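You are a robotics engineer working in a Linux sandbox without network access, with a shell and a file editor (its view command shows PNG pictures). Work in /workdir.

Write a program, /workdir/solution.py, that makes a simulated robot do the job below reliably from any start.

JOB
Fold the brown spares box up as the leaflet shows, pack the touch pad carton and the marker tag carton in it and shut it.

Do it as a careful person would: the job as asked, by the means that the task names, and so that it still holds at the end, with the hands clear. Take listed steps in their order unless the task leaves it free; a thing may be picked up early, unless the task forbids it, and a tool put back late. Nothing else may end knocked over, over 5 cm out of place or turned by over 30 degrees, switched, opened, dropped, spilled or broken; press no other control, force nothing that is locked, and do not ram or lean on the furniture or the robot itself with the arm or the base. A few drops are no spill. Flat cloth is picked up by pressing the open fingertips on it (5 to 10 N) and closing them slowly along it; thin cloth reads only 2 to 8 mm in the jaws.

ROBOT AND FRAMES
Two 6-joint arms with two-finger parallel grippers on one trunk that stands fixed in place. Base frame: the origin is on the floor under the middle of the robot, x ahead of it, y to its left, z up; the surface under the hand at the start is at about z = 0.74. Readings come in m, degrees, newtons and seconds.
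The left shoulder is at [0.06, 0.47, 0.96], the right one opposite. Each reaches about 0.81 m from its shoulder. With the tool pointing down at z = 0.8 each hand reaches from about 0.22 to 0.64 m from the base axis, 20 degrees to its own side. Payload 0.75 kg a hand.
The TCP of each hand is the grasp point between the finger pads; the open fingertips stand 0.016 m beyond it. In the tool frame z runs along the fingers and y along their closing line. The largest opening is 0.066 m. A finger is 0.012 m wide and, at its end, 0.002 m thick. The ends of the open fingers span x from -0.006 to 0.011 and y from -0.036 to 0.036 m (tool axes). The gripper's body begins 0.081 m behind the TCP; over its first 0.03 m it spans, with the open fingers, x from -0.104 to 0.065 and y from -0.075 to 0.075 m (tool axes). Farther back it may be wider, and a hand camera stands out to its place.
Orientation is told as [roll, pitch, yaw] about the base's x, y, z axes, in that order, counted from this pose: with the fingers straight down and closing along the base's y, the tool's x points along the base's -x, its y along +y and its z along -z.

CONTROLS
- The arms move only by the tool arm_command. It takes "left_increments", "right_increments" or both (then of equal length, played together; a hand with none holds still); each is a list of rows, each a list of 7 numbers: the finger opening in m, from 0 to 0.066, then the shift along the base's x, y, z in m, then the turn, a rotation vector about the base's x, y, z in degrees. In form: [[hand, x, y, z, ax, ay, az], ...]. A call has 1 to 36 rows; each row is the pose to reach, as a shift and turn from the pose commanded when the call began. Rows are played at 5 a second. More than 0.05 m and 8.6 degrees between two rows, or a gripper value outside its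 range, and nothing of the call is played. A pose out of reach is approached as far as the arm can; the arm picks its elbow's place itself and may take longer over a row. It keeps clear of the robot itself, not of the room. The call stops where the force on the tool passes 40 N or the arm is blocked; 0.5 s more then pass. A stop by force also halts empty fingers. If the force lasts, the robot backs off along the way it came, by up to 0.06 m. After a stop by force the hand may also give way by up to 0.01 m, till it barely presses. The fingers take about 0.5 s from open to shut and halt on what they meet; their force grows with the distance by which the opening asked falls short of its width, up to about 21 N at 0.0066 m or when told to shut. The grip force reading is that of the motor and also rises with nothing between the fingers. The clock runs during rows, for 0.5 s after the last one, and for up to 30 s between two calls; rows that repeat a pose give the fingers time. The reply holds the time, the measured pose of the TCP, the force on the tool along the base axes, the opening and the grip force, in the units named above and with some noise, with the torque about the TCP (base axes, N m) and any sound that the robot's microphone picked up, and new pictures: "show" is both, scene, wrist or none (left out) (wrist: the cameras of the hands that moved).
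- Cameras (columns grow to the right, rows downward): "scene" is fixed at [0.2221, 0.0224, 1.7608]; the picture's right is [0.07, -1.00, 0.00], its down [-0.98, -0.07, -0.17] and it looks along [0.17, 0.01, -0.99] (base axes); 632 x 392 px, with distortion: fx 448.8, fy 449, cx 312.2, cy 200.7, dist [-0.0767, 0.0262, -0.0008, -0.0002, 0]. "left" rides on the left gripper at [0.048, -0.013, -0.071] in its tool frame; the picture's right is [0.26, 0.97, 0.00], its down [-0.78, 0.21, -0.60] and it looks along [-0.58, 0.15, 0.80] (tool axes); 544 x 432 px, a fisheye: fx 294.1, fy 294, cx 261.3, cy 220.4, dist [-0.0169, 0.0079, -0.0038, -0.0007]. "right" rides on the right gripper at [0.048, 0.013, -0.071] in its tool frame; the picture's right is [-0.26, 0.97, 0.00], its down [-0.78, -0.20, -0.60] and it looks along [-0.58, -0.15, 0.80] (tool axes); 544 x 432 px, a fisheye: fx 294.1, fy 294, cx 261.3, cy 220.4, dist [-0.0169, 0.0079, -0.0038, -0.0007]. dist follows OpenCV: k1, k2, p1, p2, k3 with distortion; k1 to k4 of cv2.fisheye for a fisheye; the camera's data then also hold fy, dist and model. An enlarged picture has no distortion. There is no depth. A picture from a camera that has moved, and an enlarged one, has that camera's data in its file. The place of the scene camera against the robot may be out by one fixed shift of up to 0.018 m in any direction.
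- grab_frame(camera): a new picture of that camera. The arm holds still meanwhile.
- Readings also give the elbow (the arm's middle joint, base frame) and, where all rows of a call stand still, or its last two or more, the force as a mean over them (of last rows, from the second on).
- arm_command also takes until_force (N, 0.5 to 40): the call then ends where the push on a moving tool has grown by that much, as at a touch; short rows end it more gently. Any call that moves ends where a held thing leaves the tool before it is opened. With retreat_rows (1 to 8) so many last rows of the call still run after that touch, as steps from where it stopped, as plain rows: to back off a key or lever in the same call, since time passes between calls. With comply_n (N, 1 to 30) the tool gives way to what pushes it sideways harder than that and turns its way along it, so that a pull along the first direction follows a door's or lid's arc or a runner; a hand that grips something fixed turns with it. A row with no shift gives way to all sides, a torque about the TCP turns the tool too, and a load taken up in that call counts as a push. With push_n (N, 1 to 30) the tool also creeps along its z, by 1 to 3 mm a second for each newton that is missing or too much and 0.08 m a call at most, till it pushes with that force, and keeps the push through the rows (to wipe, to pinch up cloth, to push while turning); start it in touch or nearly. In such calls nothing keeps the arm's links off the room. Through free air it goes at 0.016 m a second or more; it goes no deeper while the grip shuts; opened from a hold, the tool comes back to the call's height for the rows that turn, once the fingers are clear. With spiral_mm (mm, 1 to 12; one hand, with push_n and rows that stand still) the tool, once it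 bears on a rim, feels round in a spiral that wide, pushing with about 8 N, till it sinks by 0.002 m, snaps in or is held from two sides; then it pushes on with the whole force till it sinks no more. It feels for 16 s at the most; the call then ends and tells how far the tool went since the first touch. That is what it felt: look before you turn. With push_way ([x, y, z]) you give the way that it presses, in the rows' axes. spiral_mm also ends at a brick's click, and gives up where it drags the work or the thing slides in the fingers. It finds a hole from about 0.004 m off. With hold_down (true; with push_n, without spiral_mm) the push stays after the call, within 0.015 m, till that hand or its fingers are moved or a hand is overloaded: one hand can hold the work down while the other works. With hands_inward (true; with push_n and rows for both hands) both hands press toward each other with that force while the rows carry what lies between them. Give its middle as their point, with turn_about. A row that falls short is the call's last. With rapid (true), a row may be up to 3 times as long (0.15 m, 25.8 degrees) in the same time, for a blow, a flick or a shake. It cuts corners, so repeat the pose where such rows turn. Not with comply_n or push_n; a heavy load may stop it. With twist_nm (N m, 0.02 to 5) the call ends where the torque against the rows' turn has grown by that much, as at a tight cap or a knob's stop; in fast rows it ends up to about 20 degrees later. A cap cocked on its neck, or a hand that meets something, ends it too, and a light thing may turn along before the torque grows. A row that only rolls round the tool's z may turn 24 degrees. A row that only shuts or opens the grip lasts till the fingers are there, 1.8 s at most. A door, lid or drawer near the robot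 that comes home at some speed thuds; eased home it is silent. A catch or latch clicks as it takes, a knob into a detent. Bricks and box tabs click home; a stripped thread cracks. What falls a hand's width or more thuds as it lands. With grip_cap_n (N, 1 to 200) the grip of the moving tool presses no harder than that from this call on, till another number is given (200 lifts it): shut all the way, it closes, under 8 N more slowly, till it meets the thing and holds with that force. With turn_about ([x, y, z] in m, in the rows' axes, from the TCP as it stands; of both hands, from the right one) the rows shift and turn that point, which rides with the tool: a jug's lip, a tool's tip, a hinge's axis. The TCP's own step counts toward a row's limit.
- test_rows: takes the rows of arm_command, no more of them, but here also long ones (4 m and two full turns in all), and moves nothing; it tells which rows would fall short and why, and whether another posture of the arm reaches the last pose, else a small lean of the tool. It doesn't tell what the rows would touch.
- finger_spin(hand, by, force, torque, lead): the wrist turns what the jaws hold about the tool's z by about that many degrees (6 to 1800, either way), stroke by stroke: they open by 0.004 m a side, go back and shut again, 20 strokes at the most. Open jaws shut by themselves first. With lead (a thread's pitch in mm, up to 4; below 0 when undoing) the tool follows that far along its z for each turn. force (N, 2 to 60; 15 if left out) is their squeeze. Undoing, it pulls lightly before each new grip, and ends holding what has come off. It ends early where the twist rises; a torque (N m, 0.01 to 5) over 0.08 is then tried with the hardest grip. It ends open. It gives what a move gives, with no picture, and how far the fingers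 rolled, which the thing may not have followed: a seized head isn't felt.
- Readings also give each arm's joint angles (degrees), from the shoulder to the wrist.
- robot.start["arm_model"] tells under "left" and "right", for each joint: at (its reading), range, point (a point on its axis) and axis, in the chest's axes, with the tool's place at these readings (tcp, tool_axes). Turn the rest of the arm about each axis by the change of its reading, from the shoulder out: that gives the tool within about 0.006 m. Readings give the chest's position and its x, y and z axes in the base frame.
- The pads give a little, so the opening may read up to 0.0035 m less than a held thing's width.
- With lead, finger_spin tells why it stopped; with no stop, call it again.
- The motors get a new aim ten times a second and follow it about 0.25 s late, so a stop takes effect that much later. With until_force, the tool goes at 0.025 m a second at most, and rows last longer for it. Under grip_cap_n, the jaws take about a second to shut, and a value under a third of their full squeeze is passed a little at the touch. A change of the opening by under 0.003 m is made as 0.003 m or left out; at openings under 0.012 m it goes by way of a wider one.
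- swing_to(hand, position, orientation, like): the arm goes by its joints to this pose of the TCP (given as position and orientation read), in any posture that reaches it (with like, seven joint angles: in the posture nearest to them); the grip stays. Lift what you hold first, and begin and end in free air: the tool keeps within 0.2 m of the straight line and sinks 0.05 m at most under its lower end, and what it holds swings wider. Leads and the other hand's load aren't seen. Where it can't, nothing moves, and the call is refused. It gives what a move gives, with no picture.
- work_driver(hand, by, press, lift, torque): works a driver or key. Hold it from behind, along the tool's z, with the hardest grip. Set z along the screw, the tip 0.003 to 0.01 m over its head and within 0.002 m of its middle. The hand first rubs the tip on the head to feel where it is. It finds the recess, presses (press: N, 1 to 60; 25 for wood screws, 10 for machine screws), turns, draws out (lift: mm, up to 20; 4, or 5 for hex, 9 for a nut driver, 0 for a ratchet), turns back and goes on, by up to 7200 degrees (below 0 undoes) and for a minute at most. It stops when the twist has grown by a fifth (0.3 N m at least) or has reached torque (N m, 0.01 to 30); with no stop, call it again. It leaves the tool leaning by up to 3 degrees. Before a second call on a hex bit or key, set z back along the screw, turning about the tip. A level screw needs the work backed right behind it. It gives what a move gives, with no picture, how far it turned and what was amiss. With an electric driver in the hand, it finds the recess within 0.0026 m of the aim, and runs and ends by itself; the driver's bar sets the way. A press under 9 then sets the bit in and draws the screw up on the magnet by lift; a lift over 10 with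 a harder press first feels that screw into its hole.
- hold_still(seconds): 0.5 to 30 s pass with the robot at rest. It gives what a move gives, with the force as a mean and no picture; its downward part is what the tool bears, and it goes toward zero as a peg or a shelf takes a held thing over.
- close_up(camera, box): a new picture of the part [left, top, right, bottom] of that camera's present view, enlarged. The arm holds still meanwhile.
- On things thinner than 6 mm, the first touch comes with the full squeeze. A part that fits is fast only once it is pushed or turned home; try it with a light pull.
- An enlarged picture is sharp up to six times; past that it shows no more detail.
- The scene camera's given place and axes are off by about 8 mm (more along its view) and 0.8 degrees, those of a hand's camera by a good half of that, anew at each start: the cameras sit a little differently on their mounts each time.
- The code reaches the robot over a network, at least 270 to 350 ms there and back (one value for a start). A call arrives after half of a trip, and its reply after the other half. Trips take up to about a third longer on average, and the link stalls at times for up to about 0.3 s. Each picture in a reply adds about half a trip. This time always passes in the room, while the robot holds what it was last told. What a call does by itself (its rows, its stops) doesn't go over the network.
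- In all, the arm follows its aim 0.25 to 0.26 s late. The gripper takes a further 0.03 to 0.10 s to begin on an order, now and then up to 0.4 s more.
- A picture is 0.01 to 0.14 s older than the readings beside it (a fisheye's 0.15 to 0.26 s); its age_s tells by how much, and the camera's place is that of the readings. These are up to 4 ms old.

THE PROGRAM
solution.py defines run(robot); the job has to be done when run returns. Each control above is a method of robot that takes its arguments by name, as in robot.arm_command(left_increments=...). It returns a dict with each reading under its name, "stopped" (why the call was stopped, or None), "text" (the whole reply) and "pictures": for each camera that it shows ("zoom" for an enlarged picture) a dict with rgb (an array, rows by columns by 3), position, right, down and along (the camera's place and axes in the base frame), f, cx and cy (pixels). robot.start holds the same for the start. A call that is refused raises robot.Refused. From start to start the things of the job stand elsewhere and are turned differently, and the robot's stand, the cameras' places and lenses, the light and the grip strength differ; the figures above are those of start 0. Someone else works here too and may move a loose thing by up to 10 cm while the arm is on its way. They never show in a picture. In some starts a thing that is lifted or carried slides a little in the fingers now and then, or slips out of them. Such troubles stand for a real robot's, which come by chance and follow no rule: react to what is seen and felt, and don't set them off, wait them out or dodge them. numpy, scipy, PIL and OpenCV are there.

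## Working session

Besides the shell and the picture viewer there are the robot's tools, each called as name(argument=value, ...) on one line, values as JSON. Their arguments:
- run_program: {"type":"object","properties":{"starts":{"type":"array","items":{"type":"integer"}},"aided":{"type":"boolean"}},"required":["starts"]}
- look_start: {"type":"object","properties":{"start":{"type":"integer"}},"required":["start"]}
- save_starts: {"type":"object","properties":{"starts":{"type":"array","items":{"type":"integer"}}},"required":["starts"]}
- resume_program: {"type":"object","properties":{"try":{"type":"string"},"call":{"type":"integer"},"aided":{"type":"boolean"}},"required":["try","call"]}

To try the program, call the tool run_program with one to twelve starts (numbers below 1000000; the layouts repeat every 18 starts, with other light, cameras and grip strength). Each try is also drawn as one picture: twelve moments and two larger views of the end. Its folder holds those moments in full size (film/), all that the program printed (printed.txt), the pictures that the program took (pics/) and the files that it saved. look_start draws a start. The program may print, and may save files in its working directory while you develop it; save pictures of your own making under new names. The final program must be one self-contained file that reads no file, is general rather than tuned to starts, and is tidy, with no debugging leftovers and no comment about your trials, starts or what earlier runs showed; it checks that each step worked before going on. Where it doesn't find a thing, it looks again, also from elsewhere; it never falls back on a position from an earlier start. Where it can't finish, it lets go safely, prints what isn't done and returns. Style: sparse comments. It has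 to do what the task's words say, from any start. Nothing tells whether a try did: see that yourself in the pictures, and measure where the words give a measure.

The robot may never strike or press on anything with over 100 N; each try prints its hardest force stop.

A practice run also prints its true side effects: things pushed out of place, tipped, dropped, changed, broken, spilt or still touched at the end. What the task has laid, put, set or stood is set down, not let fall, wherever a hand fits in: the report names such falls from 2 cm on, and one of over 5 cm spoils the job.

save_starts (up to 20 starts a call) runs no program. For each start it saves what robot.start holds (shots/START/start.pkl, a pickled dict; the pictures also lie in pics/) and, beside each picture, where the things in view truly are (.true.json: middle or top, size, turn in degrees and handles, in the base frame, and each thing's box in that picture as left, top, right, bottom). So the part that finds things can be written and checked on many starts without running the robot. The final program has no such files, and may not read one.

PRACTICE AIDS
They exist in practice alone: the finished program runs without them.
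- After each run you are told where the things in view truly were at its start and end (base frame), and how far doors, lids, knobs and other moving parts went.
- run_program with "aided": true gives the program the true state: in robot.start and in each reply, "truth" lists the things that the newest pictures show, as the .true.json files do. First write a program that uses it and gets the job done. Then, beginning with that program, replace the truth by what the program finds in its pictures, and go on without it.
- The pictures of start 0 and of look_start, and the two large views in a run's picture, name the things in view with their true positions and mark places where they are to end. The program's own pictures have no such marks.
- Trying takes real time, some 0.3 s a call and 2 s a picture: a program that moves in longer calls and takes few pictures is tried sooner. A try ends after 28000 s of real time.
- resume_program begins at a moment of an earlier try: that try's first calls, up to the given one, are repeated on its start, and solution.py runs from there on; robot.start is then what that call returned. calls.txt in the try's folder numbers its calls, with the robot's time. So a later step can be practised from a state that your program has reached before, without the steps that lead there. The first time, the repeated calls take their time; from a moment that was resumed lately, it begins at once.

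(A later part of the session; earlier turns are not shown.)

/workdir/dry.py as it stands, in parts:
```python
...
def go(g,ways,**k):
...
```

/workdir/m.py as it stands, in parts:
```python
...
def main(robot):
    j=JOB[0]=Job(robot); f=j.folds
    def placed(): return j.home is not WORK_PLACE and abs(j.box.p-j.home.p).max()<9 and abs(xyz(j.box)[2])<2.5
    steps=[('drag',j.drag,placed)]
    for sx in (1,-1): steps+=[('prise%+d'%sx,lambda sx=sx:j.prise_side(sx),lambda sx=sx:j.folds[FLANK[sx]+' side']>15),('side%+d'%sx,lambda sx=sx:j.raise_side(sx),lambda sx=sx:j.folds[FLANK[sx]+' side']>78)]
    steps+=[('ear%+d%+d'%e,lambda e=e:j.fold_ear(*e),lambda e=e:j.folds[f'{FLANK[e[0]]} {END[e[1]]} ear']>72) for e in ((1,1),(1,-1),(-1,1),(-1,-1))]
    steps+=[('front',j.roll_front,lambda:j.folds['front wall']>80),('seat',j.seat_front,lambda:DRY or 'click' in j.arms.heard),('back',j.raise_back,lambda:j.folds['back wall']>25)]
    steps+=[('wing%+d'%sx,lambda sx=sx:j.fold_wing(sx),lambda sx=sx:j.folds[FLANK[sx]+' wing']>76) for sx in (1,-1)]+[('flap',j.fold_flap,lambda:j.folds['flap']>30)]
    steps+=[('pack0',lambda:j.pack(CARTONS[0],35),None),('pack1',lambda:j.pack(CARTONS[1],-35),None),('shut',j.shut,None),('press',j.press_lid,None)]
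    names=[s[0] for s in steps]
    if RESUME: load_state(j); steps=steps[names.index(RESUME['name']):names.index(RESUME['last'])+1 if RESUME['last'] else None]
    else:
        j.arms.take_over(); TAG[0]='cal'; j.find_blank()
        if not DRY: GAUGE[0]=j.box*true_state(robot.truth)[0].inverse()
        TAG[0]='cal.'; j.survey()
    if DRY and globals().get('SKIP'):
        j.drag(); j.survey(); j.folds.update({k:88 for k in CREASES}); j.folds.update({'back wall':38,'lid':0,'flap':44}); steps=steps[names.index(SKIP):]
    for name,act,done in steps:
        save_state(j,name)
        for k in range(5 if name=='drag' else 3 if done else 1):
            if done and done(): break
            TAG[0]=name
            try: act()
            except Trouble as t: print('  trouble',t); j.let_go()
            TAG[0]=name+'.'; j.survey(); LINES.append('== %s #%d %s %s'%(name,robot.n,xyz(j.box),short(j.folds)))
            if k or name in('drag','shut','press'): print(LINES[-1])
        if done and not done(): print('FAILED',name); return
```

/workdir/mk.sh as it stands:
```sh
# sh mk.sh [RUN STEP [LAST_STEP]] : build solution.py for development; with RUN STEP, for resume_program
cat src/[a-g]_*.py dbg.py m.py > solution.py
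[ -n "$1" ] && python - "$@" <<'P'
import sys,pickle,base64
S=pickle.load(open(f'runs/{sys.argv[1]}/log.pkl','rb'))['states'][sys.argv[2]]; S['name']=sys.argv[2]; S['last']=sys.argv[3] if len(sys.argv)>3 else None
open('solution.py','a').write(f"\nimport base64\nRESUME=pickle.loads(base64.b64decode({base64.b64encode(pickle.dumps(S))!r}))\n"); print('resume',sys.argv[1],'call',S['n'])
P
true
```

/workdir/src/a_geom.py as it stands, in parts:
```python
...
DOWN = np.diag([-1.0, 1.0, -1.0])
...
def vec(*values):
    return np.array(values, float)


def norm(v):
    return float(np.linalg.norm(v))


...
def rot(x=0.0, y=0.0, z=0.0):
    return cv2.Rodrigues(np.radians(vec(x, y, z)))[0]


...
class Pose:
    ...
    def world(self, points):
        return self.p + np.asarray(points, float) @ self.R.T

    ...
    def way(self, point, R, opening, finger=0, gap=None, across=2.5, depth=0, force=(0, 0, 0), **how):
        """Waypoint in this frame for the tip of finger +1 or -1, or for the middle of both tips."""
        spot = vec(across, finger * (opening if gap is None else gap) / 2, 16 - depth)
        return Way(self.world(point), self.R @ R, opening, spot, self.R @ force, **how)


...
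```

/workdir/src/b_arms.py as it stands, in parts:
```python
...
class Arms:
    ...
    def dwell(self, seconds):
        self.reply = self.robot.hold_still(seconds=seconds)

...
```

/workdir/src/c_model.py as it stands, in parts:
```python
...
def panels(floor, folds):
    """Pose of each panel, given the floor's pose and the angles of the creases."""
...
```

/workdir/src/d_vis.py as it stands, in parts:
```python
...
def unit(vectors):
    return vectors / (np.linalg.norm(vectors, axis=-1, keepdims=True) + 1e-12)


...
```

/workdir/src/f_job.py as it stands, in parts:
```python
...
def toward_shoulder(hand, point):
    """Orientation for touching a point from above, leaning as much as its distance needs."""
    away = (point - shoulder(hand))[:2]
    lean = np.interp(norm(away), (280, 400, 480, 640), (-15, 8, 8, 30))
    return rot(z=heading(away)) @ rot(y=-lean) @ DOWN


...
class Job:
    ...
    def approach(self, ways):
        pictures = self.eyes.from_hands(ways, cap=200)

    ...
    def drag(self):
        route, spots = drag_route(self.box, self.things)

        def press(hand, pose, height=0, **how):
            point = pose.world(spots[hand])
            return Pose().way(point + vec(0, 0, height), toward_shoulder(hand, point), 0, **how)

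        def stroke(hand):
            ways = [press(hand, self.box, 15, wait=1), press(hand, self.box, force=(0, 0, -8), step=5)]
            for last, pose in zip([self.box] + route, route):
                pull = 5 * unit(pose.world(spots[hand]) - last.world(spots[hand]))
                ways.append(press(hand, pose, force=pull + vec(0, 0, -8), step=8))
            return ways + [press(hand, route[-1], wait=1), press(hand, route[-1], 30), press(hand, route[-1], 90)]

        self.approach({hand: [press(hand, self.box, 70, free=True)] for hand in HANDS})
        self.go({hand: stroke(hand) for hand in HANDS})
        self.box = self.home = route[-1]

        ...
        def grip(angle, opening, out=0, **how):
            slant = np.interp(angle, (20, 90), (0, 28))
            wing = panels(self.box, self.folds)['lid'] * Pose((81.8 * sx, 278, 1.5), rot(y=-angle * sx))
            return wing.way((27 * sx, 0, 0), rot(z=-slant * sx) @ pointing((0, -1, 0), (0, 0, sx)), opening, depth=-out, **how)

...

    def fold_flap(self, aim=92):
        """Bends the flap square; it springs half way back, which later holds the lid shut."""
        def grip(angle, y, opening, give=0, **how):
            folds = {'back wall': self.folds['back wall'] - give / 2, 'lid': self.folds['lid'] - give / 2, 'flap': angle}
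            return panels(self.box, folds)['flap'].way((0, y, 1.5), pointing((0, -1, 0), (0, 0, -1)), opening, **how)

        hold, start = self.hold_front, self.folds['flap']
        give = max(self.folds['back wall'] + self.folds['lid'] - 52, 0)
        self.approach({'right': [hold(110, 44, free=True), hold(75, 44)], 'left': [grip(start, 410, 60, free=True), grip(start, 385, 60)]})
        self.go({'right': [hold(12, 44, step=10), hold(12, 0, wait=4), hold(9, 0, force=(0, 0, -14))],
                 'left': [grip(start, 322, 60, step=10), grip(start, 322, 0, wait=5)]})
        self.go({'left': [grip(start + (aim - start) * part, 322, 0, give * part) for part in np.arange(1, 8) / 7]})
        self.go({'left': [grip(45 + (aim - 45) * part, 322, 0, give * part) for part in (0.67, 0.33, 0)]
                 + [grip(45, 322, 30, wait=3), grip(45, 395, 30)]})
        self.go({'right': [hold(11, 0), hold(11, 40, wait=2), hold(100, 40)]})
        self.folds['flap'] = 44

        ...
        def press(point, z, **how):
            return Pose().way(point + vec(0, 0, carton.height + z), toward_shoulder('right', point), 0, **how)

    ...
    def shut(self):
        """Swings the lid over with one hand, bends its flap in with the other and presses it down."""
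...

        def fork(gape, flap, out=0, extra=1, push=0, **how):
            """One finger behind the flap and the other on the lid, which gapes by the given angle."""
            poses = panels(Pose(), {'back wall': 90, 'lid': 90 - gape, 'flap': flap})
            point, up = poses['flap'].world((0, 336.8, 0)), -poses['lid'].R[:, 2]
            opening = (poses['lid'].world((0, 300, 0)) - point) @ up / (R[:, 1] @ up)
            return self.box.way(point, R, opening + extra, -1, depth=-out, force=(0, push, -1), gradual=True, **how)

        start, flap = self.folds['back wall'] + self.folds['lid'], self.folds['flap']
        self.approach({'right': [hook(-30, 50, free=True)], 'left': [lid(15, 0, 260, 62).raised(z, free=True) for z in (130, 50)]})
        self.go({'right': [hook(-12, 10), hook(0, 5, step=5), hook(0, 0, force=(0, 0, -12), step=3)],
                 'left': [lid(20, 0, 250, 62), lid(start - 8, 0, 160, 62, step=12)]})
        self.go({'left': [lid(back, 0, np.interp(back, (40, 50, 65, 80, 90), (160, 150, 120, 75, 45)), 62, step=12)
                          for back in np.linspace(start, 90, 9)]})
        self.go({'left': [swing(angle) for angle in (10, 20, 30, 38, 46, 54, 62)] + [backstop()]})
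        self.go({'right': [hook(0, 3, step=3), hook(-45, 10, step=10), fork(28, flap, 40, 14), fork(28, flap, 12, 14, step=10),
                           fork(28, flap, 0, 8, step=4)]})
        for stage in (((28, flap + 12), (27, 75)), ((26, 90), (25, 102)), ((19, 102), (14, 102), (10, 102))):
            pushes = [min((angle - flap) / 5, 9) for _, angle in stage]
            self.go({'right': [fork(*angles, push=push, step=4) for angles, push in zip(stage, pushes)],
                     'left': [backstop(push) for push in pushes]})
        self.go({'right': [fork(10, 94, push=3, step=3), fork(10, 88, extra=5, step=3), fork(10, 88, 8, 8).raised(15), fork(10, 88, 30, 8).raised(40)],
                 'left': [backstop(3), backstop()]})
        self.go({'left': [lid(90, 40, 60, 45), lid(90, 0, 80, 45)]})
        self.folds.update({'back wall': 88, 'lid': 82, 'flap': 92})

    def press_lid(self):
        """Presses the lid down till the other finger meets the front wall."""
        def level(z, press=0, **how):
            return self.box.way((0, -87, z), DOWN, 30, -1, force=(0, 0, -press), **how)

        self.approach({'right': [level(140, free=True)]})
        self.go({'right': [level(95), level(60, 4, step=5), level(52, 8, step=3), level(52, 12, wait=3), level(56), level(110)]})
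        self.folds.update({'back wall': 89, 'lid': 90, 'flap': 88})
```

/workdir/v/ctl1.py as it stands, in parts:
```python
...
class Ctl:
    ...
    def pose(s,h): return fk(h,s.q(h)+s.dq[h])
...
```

```bash
cd /workdir; grep -E '^#.* shut ' runs/044_start14/trace.txt | cut -c1-190; echo; grep -E '^#.* shut ' runs/044_start12/trace.txt | cut -c1-190;echo; grep -E '^#.* (prise\+1|drag) ' runs/044_start14/trace.txt | cut -c1-170 | sed -n '4,26p'; for s in 17 14 12; do grep -E '^#.* front ' runs/044_start$s/trace.txt | cut -c1-150 | sed -n '7,11p'; done
```

```text
#198 t741 shut [395.6  34.3  -0.3] L[-28.8 403.3 104. ] o55.8 F[0 0 3] R[   3.  -119.4   97. ] o11.8 F[-4 -4  4] 
#199 t745 shut [395.6  34.3  -0.3] L[ -8.9 283.8  79.6] o55.8 F[ 4  1 -7] R[ -2.1 -92.3  46. ] o12.8 F[-7 -5 13] 
#200 t750 shut [395.5  34.3  -0.2] L[  1.1 108.2  68.7] o55.8 F[-7  4  6] bw=86 lid=7
#201 t754 shut [395.6  34.4  -0.3] L[-0.7 79.  50.2] o56.2 F[-5  3  5] fw=90 bw=90 lid=60 Fw=87
#202 t759 shut [395.7  34.2  -0.3] R[  0.8 -78.9 135.9] o25.4 F[-6 -6  4] fw=89 fl=49
#203 t761 shut [395.   34.4  -0.1] L[-3.7 72.4 49.1] o56.2 F[-6  7  5] R[ -0.5 -68.8 125.3] o25.6 F[-7 -9  5] lid=67 fl=55
#204 t763 shut [396.8  33.8   0.2] L[-4.3 74.4 49.2] o56.5 F[-3  7 -1] R[ -1.4 -61.4 115.7] o25.8 F[ -7 -14   6] bw=85 lid=77 fl=46
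#205 t766 shut [396.3  34.9  -0.7] L[-3.8 73.5 49.4] o56.6 F[-3  7 -2] R[ -1.3 -70.   71.8] o28.8 F[-2 -7  8] bw=87 lid=90 fl=23
#206 t769 shut [396.2  33.2  -0.8] L[-2.4 75.4 50.6] o55.9 F[ 3  0 -1] R[ -0.3 -99.2 128.5] o35.9 F[ 7  6 -5] bw=85 lid=71 fl=37
#207 t771 shut [397.   23.1  -0.7] L[ -1.8 124.3 108.1] o55.8 F[ 8 -5 -6] FB=88 bw=52 lid=51 Fw=86

#172 t645 shut [400.7  41.   -0.5] L[-28.2 403.6 104.5] o55.9 F[0 1 4] R[   0.2 -120.9   97.1] o12.6 F[-7 -4  4] 
#173 t649 shut [401.1  41.   -0.3] L[ -8.7 289.1  73.3] o55.9 F[-3  0  4] R[ -1.4 -91.8  45.9] o13.7 F[-7 -6 13] 
#174 t655 shut [401.3  41.4  -0.3] L[  0.6 108.2  69.8] o55.9 F[-6  4  5] FB=89 bw=87 lid=4
#175 t659 shut [401.3  41.5  -0.4] L[ 0.2 76.8 50.3] o56.2 F[-5  4  6] bw=90 lid=61 Nw=87 Fw=88
#176 t664 shut [401.3  41.6  -0.4] R[ -0.  -81.  134.5] o26.6 F[-7 -7  4] lid=62 fl=47
#177 t666 shut [401.1  41.7  -0.3] L[-0.7 73.9 49.5] o55.9 F[ 3  4 -3] R[ -1.  -72.3 123.5] o26.3 F[ -5 -10   5] lid=65 fl=72
#178 t668 shut [401.2  41.3  -0.4] L[-1.1 74.4 50. ] o57.0 F[ 2  6 -4] R[ -0.9 -64.1 113.3] o26.3 F[ -6 -12   6] bw=85 lid=72 fl=96
#179 t672 shut [399.7  40.1  -0.6] L[-1.4 73.7 50.4] o56.2 F[ 6  2 -3] R[ -3.6 -65.2  71. ] o27.8 F[ 3 -2  5] bw=86 lid=82 fl=114
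#180 t675 shut [399.4  40.2  -0.5] L[ 0.8 75.2 50.7] o55.9 F[ 1 -1  0] R[  2.4 -98.2 127.7] o36.6 F[ 8  7 -7] fl=91
#181 t676 shut [399.4  40.2  -0.5] L[  2.7 114.2 109.3] o55.9 F[ 8 -4 -7] 

#21 t81 drag [409.   39.   19.2] L[ 28.8 291.3  70.4] o0.0 F[ 2 -1  4] R[-28.1 -21.4  70.8] o0.0 F[-9 -6  2] 
#22 t88 drag [368.6  69.2  14.4] L[ 31.9 293.1   3.4] o0.0 F[-10   4  11] R[-54.8  -8.2   4.1] o0.0 F[-4 -9 10] 
#23 t94 drag [414.6  39.4   8.1] L[ 48.2 284.6  89.7] o0.0 F[ 0  0 -7] R[-47.5 -20.9  93.2] o0.0 F[ 2  2 -6] 
#26 t102 drag [414.7  39.5   8.1] L[ 15.  296.5  73.3] o0.0 F[-1  0  4] R[-10.7 -22.8  72.4] o0.0 F[-5 -5  2] 
#27 t107 drag [371.3  42.8  10. ] L[  6.2 294.4   3.7] o0.0 F[ 6 -2  4] R[-24.3 -27.1   4. ] o0.0 F[6 1 5] 
#28 t111 drag [405.8  39.9   6.5] L[ 32.9 287.7  91.5] o0.0 F[ 0 -1 -7] R[-25.  -27.5  92. ] o0.0 F[ 2  3 -6] 
#31 t118 drag [405.8  39.9   6.5] L[ 11.1 293.9  73.3] o0.0 F[1 0 5] R[-10.2 -21.1  74.9] o0.0 F[-8 -9  2] 
#32 t124 drag [400.1  38.3   3.8] L[ 21.9 291.1  90.6] o0.0 F[ 1  0 -7] R[-16.  -25.7  91.9] o0.0 F[ 2  2 -7] 
#35 t131 drag [400.1  38.3   3.8] L[  6.5 295.2  72. ] o0.0 F[0 0 4] R[ -6.9 -24.7  74.6] o0.0 F[-7 -8  2] 
#36 t137 drag [399.9  37.2   1.7] L[  7.9 294.2  90.3] o0.0 F[-1 -1 -7] R[-11.6 -27.2  93.1] o0.0 F[ 1  2 -7] 
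#39 t146 prise+1 [400.   37.1   1.8] L[102.5  67.2  59.1] o66.0 F[-3  1  3] R[110.8 -64.7  62.1] o58.0 F[1 0 4] 
#40 t150 prise+1 [400.   37.1   1.8] L[106.9  68.9   1.5] o65.0 F[-15  12  22] R[110.9 -61.3   3.9] o58.2 F[ 9  5 19] 
#41 t152 prise+1 [400.5  37.8   1.5] L[106.9  68.5   1.3] o59.0 F[-9  8 16] 
#42 t156 prise+1 [400.4  37.7   1.5] L[106.8  68.8   4.7] o58.7 F[ 14 -10  15] Fs=8
#43 t158 prise+1 [400.3  37.8   1.5] R[107.7 -61.6   4. ] o52.3 F[ 0  0 16] 
#44 t161 prise+1 [399.6  37.1   2. ] L[ 73.7 169.1 118.6] o65.8 F[11 -8 -2] 
#45 t163 prise+1 [399.6  37.1   1.9] R[106.  -61.6   9.3] o51.8 F[ 8  8 16] Fs=23
#46 t168 prise+1 [403.9  35.1   2.4] R[ 82.8 -63.5   1.5] o0.0 F[1 2 9] Fs=6
#47 t171 prise+1 [400.2  36.6   1.8] R[118.  -60.4 100.3] o62.4 F[ 3  3 -5] 
#50 t183 prise+1 [400.1  36.6   1.8] L[105.7  66.5  58.2] o65.8 F[ 2 -3  5] R[109.  -62.5  62.5] o58.0 F[2 1 4] 
#51 t186 prise+1 [400.2  36.9   1.9] L[104.8  68.5   1.4] o64.1 F[-16  14  24] R[110.4 -63.6   3.4] o58.8 F[-6 -5 22] 
#52 t188 prise+1 [400.3  37.1   1.9] L[107.4  68.8   1.2] o57.8 F[10 -7 17] 
#53 t193 prise+1 [400.5  37.1   2. ] L[107.   68.8   4.6] o57.6 F[11 -8 16] Fs=13
#110 t410 front [400.5  39.4   6.6] R[ -4.4 -80.8   8.2] o27.6 F[-10  -8   4] iw=59
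#111 t413 front [400.7  39.3   6.7] R[ -4.4 -90.   11.2] o8.4 F[13 13 -6] wt=70 iw=110
#112 t416 front [400.8  38.3   6.4] R[ -4.1 -89.9   4.8] o8.9 F[ 1  1 -9] tilt1 Ns=90 wt=82 iw=98
#113 t418 front [401.   38.3   6.4] R[ -1.2 -91.7  97.7] o39.6 F[ 2  2 -6] iw=97
#114 t421 front [401.   38.3   6.4] L[-86.4  35.5  89.4] o30.0 F[ 1  1 -7] 
#131 t487 front [398.5  38.6   5.9] R[ -1.5 -79.3   9.6] o27.4 F[-1 -1  7] iw=57
#132 t490 front [398.7  39.    6.1] R[ -1.3 -88.5  12. ] o8.4 F[14 14 -5] wt=70 iw=110
#133 t493 front [397.8  36.4   5. ] R[ -1.9 -88.1   2.4] o8.8 F[ 12  13 -10] wt=82 iw=98
#134 t495 front [398.   36.1   5.1] R[  3.2 -88.1  99.9] o39.7 F[ 2  2 -6] 
#135 t498 front [398.   36.1   5.1] L[-85.5  37.2  88. ] o29.8 F[ 1 -1 -6] 
#110 t413 front [416.9  41.2   6.9] R[ -4.6 -81.    9.1] o27.0 F[-11  -9   6] FF=90 iw=60
#111 t416 front [417.3  40.9   6.9] R[ -4.8 -89.8  11.2] o8.5 F[17 15 -6] wt=70 iw=110
#112 t419 front [416.8  39.7   6.4] R[ -4.2 -89.5   4.7] o8.9 F[ 5  4 -9] wt=81 iw=99
#113 t421 front [417.   39.7   6.5] R[ -4.  -88.9  99.1] o39.6 F[ 1  0 -6] iw=98
#114 t424 front [417.   39.7   6.5] L[-87.5  36.2  89.7] o30.0 F[ 1 -2 -8] 
```

```bash
cd /workdir && cat > ed.py <<'E'
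"small edit helper: with Ed(path) as e: e.rep(a,b); e.cut(start,end,new)"
class Ed:
    def __init__(s,p): s.p=p; s.s=open(p).read()
    def __enter__(s): return s
    def __exit__(s,t,*a):
        if t is None: open(s.p,'w').write(s.s)
    def rep(s,a,b):
        assert a in s.s,a; s.s=s.s.replace(a,b)
    def cut(s,a,b,new):
        i=s.s.index(a); j=s.s.index(b,i) if b else len(s.s); s.s=s.s[:i]+new+s.s[j:]
E
python - <<'E'
from ed import Ed
with Ed('src/f_job.py') as e:
    e.cut("        def press(hand, pose, height=0","        self.approach({hand: [press(hand, self.box, 70","""        def press(hand, point, height=0, **how):
            return Pose().way(point + vec(0, 0, height), toward_shoulder(hand, point), 0, **how)

        def stroke(hand):
            points = [pose.world(spots[hand]) for pose in [self.box] + route]
            travel = points[-1] - points[-7]
            points.append(points[-1] + unit(travel) * min(9 + 0.2 * norm(travel), 0.8 * norm(travel)))
            ways = [press(hand, points[0], 15, wait=1), press(hand, points[0], force=(0, 0, -8), step=5)]
            ways += [press(hand, end, force=5 * unit(end - start) + vec(0, 0, -8), step=8) for start, end in zip(points, points[1:])]
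            return ways + [press(hand, points[-1], height) for height in (0, 30, 90)]

""")
    e.rep("[press(hand, self.box, 70, free=True)]","[press(hand, self.box.world(spots[hand]), 85, free=True)]")
    e.rep('''    def fold_flap(self, aim=92):
        """Bends the flap square; it springs half way back, which later holds the lid shut."""''','''    def fold_flap(self, aim=110):
        """Bends the flap past square; it springs half way back, which later holds the lid shut."""''')
    e.rep("[grip(45 + (aim - 45) * part, 322, 0, give * part) for part in (0.67, 0.33, 0)]","[grip(56 + (aim - 56) * part, 322, 0, give * part) for part in (0.67, 0.33, 0)]")
    e.rep("[grip(45, 322, 30, wait=3), grip(45, 395, 30)]","[grip(56, 322, 30, wait=3), grip(56, 395, 30)]")
    e.rep("self.folds['flap'] = 44","self.folds['flap'] = 56")
    e.rep("give = max(self.folds['back wall'] + self.folds['lid'] - 52, 0)","give = max(self.folds['back wall'] + self.folds['lid'] - 36, 0)")
    e.rep("start, flap = self.folds['back wall'] + self.folds['lid'], self.folds['flap']","start, flap = max(self.folds['back wall'], 38), self.folds['flap']")
    e.rep("(((28, flap + 12), (27, 75)), ((26, 90)","(((28, flap + 10), (28, 78)), ((27, 90)")
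    e.rep("pushes = [min((angle - flap) / 5, 9) for","pushes = [min((angle - flap) / 5, 8) for")
    e.rep("""    def press_lid(self):""",'''    def reopen(self):
        """Draws the lid back by its flap, so that the flap can be bent anew."""
        def draw(part, height=0, **how):
            folds = {name: self.folds[name] + (goal - self.folds[name]) * part for name, goal in (('back wall', 10), ('lid', 5))}
            edge = panels(Pose(), {**self.folds, **folds})['flap'].world((0, 352, 3))
            return self.box.way(edge + vec(0, -8, height - 20), rot(x=-15) @ DOWN, 0, **how)

        hold = self.hold_front
        self.approach({'right': [hold(110, 44, free=True), hold(75, 44)], 'left': [draw(-0.1, 70, free=True)]})
        self.go({'right': [hold(12, 44, step=10), hold(12, 0, wait=4), hold(9, 0, force=(0, 0, -14))], 'left': [draw(-0.1)]})
        self.go({'left': [draw(part, step=12) for part in np.linspace(0, 1, 11)]})
        self.arms.dwell(4)
        self.go({'left': [draw(part, step=12) for part in np.linspace(0.9, 0.4, 6)] + [draw(0.4, 70)]})
        self.go({'right': [hold(11, 0), hold(11, 40, wait=2), hold(100, 40)]})
        self.folds.update({'back wall': 28, 'lid': 22})

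    def press_lid(self):''')
with Ed('m.py') as e:
    e.rep("    names=[","    if RESUME and RESUME['name']=='press': steps[-1:]=[('press',j.reopen,None),('flap2',j.fold_flap,None),('shut2',j.shut,None),('press2',j.press_lid,None)]\n    names=[")
    e.rep("name in('drag','shut','press')","name[:4] in('drag','shut','pres','flap')")
E
sed -i "s/'back wall':38,'lid':0,'flap':44/'back wall':38,'lid':0,'flap':56 if SKIP!='flap' else 0/" m.py; sh mk.sh; FROM=flap python dry.py 14 0; sh mk.sh 044_start14 press
```

```text
dry done
resume 044_start14 call 20914 fetch marker tag carton [589. -59. 740.] [ 380. -180.  848.]
```

```bash
cd /workdir; ls; wc -l src/*.py dbg.py m.py dev.py dry.py; cat mk.sh
```

```text
box0.py
cal0.pkl
cal0.py
cal1.py
cal39.pkl
cal9.pkl
coll.py
ctl1.py
dbg.py
design.py
dev.py
dry.py
ed.py
lib0.py
m.py
mk.sh
mont.py
old
pics
runs
shots
solution.py
src
st1.py
st2.py
st3.py
st4.py
start0
t2.py
t3.py
t4.py
t5.py
t6.py
t7.py
t8.py
t9.py
t_geom.py
t_vis.py
topv2.py
true_pose.json
v
vis0.py
  130 src/a_geom.py
  217 src/b_arms.py
  101 src/c_model.py
  170 src/d_vis.py
  109 src/e_eyes.py
  478 src/f_job.py
    4 src/g_run.py
   72 dbg.py
   34 m.py
   21 dev.py
   79 dry.py
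 1415 total
# sh mk.sh [RUN STEP [LAST_STEP]] : build solution.py for development; with RUN STEP, for resume_program
cat src/[a-g]_*.py dbg.py m.py > solution.py
[ -n "$1" ] && python - "$@" <<'P'
import sys,pickle,base64
S=pickle.load(open(f'runs/{sys.argv[1]}/log.pkl','rb'))['states'][sys.argv[2]]; S['name']=sys.argv[2]; S['last']=sys.argv[3] if len(sys.argv)>3 else None
open('solution.py','a').write(f"\nimport base64\nRESUME=pickle.loads(base64.b64decode({base64.b64encode(pickle.dumps(S))!r}))\n"); print('resume',sys.argv[1],'call',S['n'])
P
true
```

```bash
cd /workdir; cat src/a_geom.py src/b_arms.py
```

```text
"""Fold the spares box up, pack the two cartons in it and shut it.

Lengths are in mm and angles in degrees, except in what goes to or comes from the robot.
Box frame: origin under the middle of the floor, Y toward the lid, Z up, X away from the robot.
"""
import re
from dataclasses import dataclass, replace
from itertools import product

import cv2
import numpy as np
from scipy.ndimage import map_coordinates
from scipy.optimize import brentq, least_squares
from scipy.spatial import ConvexHull
from scipy.spatial.transform import Rotation

TABLE = 740.0
HANDS = {'left': 1, 'right': -1}
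DOWN = np.diag([-1.0, 1.0, -1.0])


class Trouble(Exception):
    """A step cannot go on as planned."""


# Geometry

def vec(*values):
    return np.array(values, float)


def norm(v):
    return float(np.linalg.norm(v))


def sin(angle):
    return np.sin(np.radians(angle))


def cos(angle):
    return np.cos(np.radians(angle))


def heading(v):
    return float(np.degrees(np.arctan2(v[1], v[0])))


def wrap(angle, period=360):
    return (angle + period / 2) % period - period / 2


def rot(x=0.0, y=0.0, z=0.0):
    return cv2.Rodrigues(np.radians(vec(x, y, z)))[0]


def rotvec(R):
    return Rotation.from_matrix(R).as_rotvec(degrees=True)


def pointing(along, closing):
    """Tool orientation with the fingers along one direction and closing along another."""
    z = vec(*along) / norm(along)
    y = vec(*closing) - z * (z @ closing)
    y /= norm(y)
    return np.column_stack([np.cross(y, z), y, z])


def leaning(to_x, to_y, yaw=0):
    """Tool orientation with the gripper's body leaning toward +x and +y."""
    slope = np.tan(np.radians(vec(-to_y, to_x, 0)))
    tilt = np.degrees(np.arctan(norm(slope))) / max(norm(slope), 1e-9)
    return rot(*slope * tilt) @ rot(z=yaw) @ DOWN


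class Pose:
    def __init__(self, p=(0, 0, 0), R=np.eye(3)):
        self.p, self.R = vec(*p), R

    @staticmethod
    def on_table(x, y, yaw):
        return Pose((x, y, TABLE), rot(z=yaw))

    def __mul__(self, other):
        return Pose(self.p + self.R @ other.p, self.R @ other.R)

    def inverse(self):
        return Pose(-self.p @ self.R, self.R.T)

    def turned(self, yaw):
        return self * Pose(R=rot(z=yaw))

    def nudged(self, change):
        return self * Pose(change[:3], rot(*change[3:]))

    def world(self, points):
        return self.p + np.asarray(points, float) @ self.R.T

    def local(self, points):
        return (points - self.p) @ self.R

    def way(self, point, R, opening, finger=0, gap=None, across=2.5, depth=0, force=(0, 0, 0), **how):
        """Waypoint in this frame for the tip of finger +1 or -1, or for the middle of both tips."""
        spot = vec(across, finger * (opening if gap is None else gap) / 2, 16 - depth)
        return Way(self.world(point), self.R @ R, opening, spot, self.R @ force, **how)


@dataclass
class Way:
    """A spot of the tool is to reach a point, bearing on the work with the given force."""
    point: np.ndarray
    R: np.ndarray
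    opening: float
    spot: np.ndarray
    force: np.ndarray
    step: float = 20
    turn: float = 5
    wait: int = 0
    gradual: bool = False
    free: bool = False

    def tool(self):
        return Pose(self.point - self.R @ self.spot, self.R)

    def raised(self, height, **how):
        return replace(Way(self.point + vec(0, 0, height), self.R, self.opening, self.spot, np.zeros(3)), **how)


BASE = Pose.on_table(0, 0, 0)


# Arms

UPPER_ARM, FOREARM, WRIST_TO_TCP = vec(59.55, 0, 300), 300.0, 199.7
GRAVITY_SAG = vec(0, 0.15, 0.15, 0.2, 0.25, 0)
COMPLIANCE = vec(0.6, 0.22, 0.15, 0.5, 0.42, 1.5)
LOAD_FRICTION = vec(0, 0.105, 0.1, 0, 0, 0)
IDLE_FRICTION = vec(0.1, 0, 0, 0.12, 0.17, 0.12)


def shoulder(hand):
    return vec(60, 470 * HANDS[hand], 960)


def links(hand, q):
    """Pose of the link that follows each joint."""
    side = HANDS[hand]
    turns = rot(z=-side * q[0]), rot(y=q[1]), rot(y=q[2]), rot(z=-side * q[3]), rot(y=q[4]), rot(z=-side * q[5])
    shifts = shoulder(hand), (0, 0, 0), UPPER_ARM, (0, 0, FOREARM), (0, 0, 0), (0, 0, 0)
    chain = [Pose()]
    for shift, turn in zip(shifts, turns):
        chain.append(chain[-1] * Pose(shift, turn))
    return chain[1:]


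def tool_pose(hand, q):
    return links(hand, q)[-1] * Pose((0, 0, WRIST_TO_TCP))


def stand(hand, error):
    return Pose(shoulder(hand)).nudged(np.r_[error[6:11], 0]) * Pose(-shoulder(hand))


def true_tool(hand, q, error):
    """An arm's error holds six joint offsets, the shift and tilt of its stand and the shift of its fingers."""
    return stand(hand, error) * tool_pose(hand, q + error[:6]) * Pose(error[11:])


def joints(hand, tool):
    """Joint angles that give a tool pose, or None where it is out of reach."""
    side, upper = HANDS[hand], norm(UPPER_ARM)
    wrist = tool.world((0, 0, -WRIST_TO_TCP)) - shoulder(hand)
    cosine = (wrist @ wrist - upper ** 2 - FOREARM ** 2) / (2 * upper * FOREARM)
    if abs(cosine) > 1.002:
        return None
    bend, crank, yaw = np.degrees(np.arccos(np.clip(cosine, -1, 1))), heading(UPPER_ARM[[2, 0]]), heading(wrist)
    pitch = heading((wrist[2], norm(wrist[:2]))) - heading((upper + FOREARM * cos(bend), FOREARM * sin(bend)))
    M = (rot(z=yaw) @ rot(y=pitch + bend)).T @ tool.R
    return vec(-side * yaw, pitch - crank, bend + crank, -side * heading(M[:2, 2]),
               heading((M[2, 2], norm(M[:2, 2]))), -side * heading((-M[2, 0], M[2, 1])))


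def margin(hand, way):
    """How many degrees a waypoint keeps from the joints' limits and from a straight wrist."""
    q = joints(hand, way.tool())
    if q is None:
        return -99
    return min(64 - q[1], 150 - q[2], (165 - abs(q[3])) / 2, q[4] - 18, 118 - q[4], (165 - abs(q[5])) / 2)


def lag(hand, q, moving, spot=np.zeros(3), force=np.zeros(3)):
    """By how much the soft joints miss their aim, from weight, friction and a force on the work."""
    chain = links(hand, q)
    origins = np.array([link.p for link in chain])
    axes = np.array([link.R[:, 1] if j in (1, 2, 4) else -HANDS[hand] * link.R[:, 2] for j, link in enumerate(chain)])

    def torque(point, load, count=6):
        return (np.cross(point - origins, load) * axes).sum(1) * (np.arange(6) < count) / 1000

    masses = ((0.8, (origins[0] + origins[2]) / 2, 2), (0.75, (origins[2] + origins[3]) / 2, 3),
              (0.85, chain[-1].world((-12, 0, 90)), 6))
    weight = sum(torque(middle, (0, 0, -9.81 * mass), count) for mass, middle, count in masses)
    work = torque(chain[-1].world(spot + vec(0, 0, WRIST_TO_TCP)), force)
    return weight * GRAVITY_SAG - work * COMPLIANCE - moving * (abs(weight - work) * LOAD_FRICTION + IDLE_FRICTION)


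def between(start, end, part):
    return Pose(start.p + (end.p - start.p) * part, rot(*rotvec(end.R @ start.R.T) * part) @ start.R)


def leg_rows(hand, start, end):
    """Number of rows that a leg between two waypoints needs."""
    first, last = joints(hand, start.tool()), joints(hand, end.tool())
    if last is None:
        raise Trouble(f'a pose is out of the {hand} arm\'s reach')
    distance = norm(end.point - start.tool().world(end.spot))
    if end.free:
        return max(abs(last - first).max() / 7, distance / 35)
    return max(distance / end.step, norm(rotvec(end.R @ start.R.T)) / end.turn)


def leg_point(hand, start, end, part):
    """The waypoint part of the way along a leg: by the joints through free air, else straight."""
    if end.free:
        q = joints(hand, start.tool()) * (1 - part) + joints(hand, end.tool()) * part
        at = tool_pose(hand, q) * Pose(end.spot)
    else:
        at = between(start.tool() * Pose(end.spot), Pose(end.point, end.R), part)
    opening = start.opening + (end.opening - start.opening) * part if end.gradual else end.opening
    return Way(at.p, at.R, opening, end.spot, start.force + (end.force - start.force) * part)


class Arms:
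    """Moves the fingertips along waypoints, making up for the arms' errors, sag and friction."""

    def __init__(self, robot):
        self.robot, self.reply = robot, robot.start
        self.error = {hand: np.zeros(14) for hand in HANDS}
        self.moving = {hand: np.zeros(6) for hand in HANDS}
        self.sent, self.goal, self.heard = {}, {}, ''

    def reading(self, hand):
        turn = Rotation.from_euler('xyz', self.reply[hand + '_orientation'], degrees=True)
        return Pose(vec(*self.reply[hand + '_position']) * 1000, turn.as_matrix() @ DOWN)

    def tool(self, hand):
        return true_tool(hand, joints(hand, self.reading(hand)), self.error[hand])

    def gap(self, hand):
        return self.reply[hand + '_opening'] * 1000

    def tip(self, hand, finger=0, across=2.5):
        return self.tool(hand).world((across, finger * self.gap(hand) / 2, 16))

    def here(self, hand):
        return self.tool(hand).way((0, 0, 0), np.eye(3), self.gap(hand), across=0, depth=16)

    def take_over(self):
        """Gives each arm a known commanded pose, since rows count from that."""
        for hand in HANDS:
            q = joints(hand, self.reading(hand)) + vec(0, -2, 1, 0, 0, 0)
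            aim = tool_pose(hand, q - lag(hand, q, 0))
            angles = Rotation.from_matrix(aim.R @ DOWN).as_euler('xyz', degrees=True)
            self.reply = self.robot.swing_to(hand=hand, position=(aim.p / 1000).tolist(), orientation=angles.tolist(),
                                             like=np.insert(q, 2, 0).tolist())
            self.sent[hand], self.goal[hand] = aim, self.here(hand)

    def dwell(self, seconds):
        self.reply = self.robot.hold_still(seconds=seconds)

    def rise(self, hand, height, **how):
        return self.goal[hand].raised(height, **how)

    def path(self, ways):
        """Rows of waypoints for the hands, which pass their given waypoints together."""
        rows, starts = [], dict(self.goal)
        for i in range(max(map(len, ways.values()))):
            ends = {hand: own[min(i, len(own) - 1)] for hand, own in ways.items()}
            count = max(1, int(np.ceil(max(leg_rows(hand, starts[hand], end) for hand, end in ends.items()))))
            rows += [{hand: leg_point(hand, starts[hand], end, (k + 1) / count) for hand, end in ends.items()}
                     for k in range(count)]
            rows += rows[-1:] * max(end.wait for end in ends.values())
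            starts.update(ends)
        return rows

    def aims(self, path):
        """What to command so that the tools truly follow a path."""
        rows, last = [], {hand: joints(hand, self.reading(hand)) for hand in path[0]}
        for ways in path:
            rows.append({})
            for hand, way in ways.items():
                error = self.error[hand]
                q = joints(hand, stand(hand, error).inverse() * way.tool() * Pose(-error[11:]))
                if q is None or q[1] > 69.5:
                    raise Trouble(f'a pose is out of the {hand} arm\'s reach')
                q -= error[:6]
                moved = abs(q - last[hand]) > 0.06
                self.moving[hand] = np.where(moved, np.sign(q - last[hand]), self.moving[hand])
                last[hand] = np.where(moved, q, last[hand])
                aim = tool_pose(hand, q - lag(hand, q, self.moving[hand], way.spot, way.force))
                rows[-1][hand] = aim, float(np.clip(way.opening, 0, 66))
        return rows

    def within_limits(self, rows):
        """Splits the rows that are too long for the robot."""
        short, starts = [], dict(self.sent)
        for row in rows:
            count = int(np.ceil(max(max(norm(aim.p - starts[hand].p) / 48, norm(rotvec(aim.R @ starts[hand].R.T)) / 8.4, 1)
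                                    for hand, (aim, _) in row.items())))
            short += [{hand: (between(starts[hand], aim, (k + 1) / count), opening) for hand, (aim, opening) in row.items()}
                      for k in range(count)]
            starts = {hand: aim for hand, (aim, _) in row.items()}
        return short

    def play(self, rows, **options):
        for hand in rows[0]:
            start = self.sent[hand]
            options[hand + '_increments'] = [
                [opening / 1000, *((aim.p - start.p) / 1000).tolist(), *rotvec(aim.R @ start.R.T).tolist()]
                for aim, opening in (row[hand] for row in rows)]
        try:
            self.reply = self.robot.arm_command(**options)
        except self.robot.Refused as refusal:
            raise Trouble(f'a move was refused: {refusal}') from refusal
        self.heard += ' '.join(re.findall('heard:(.*)', self.reply['text']))
        for hand in rows[0]:
            self.sent[hand] = self.reading(hand) if self.reply['stopped'] else rows[-1][hand][0]
        return self.reply['stopped']

    def go(self, ways, cap=None, show=False, carrying=False):
        """Runs the hands through their waypoints; cap limits the squeeze, show asks for their pictures."""
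        todo = self.aims(self.path(ways))
        options = {'grip_cap_n': cap} if cap else {}
        while todo:
            todo = self.within_limits(todo)
            size = int(np.ceil(len(todo) / np.ceil(len(todo) / 36)))
            rows, todo = todo[:size], todo[size:]
            stop = self.play(rows, **options, **({'show': 'wrist'} if show and not todo else {}))
            if not stop:
                continue
            row = re.search(r'row (\d+)', stop)
            if carrying or 'left the tool' not in stop or not row:
                self.goal.update({hand: self.here(hand) for hand in ways})
                raise Trouble(stop)
            todo = rows[max(int(row[1]) - 1, 0):] + todo
        self.goal.update({hand: own[-1] for hand, own in ways.items()})
```

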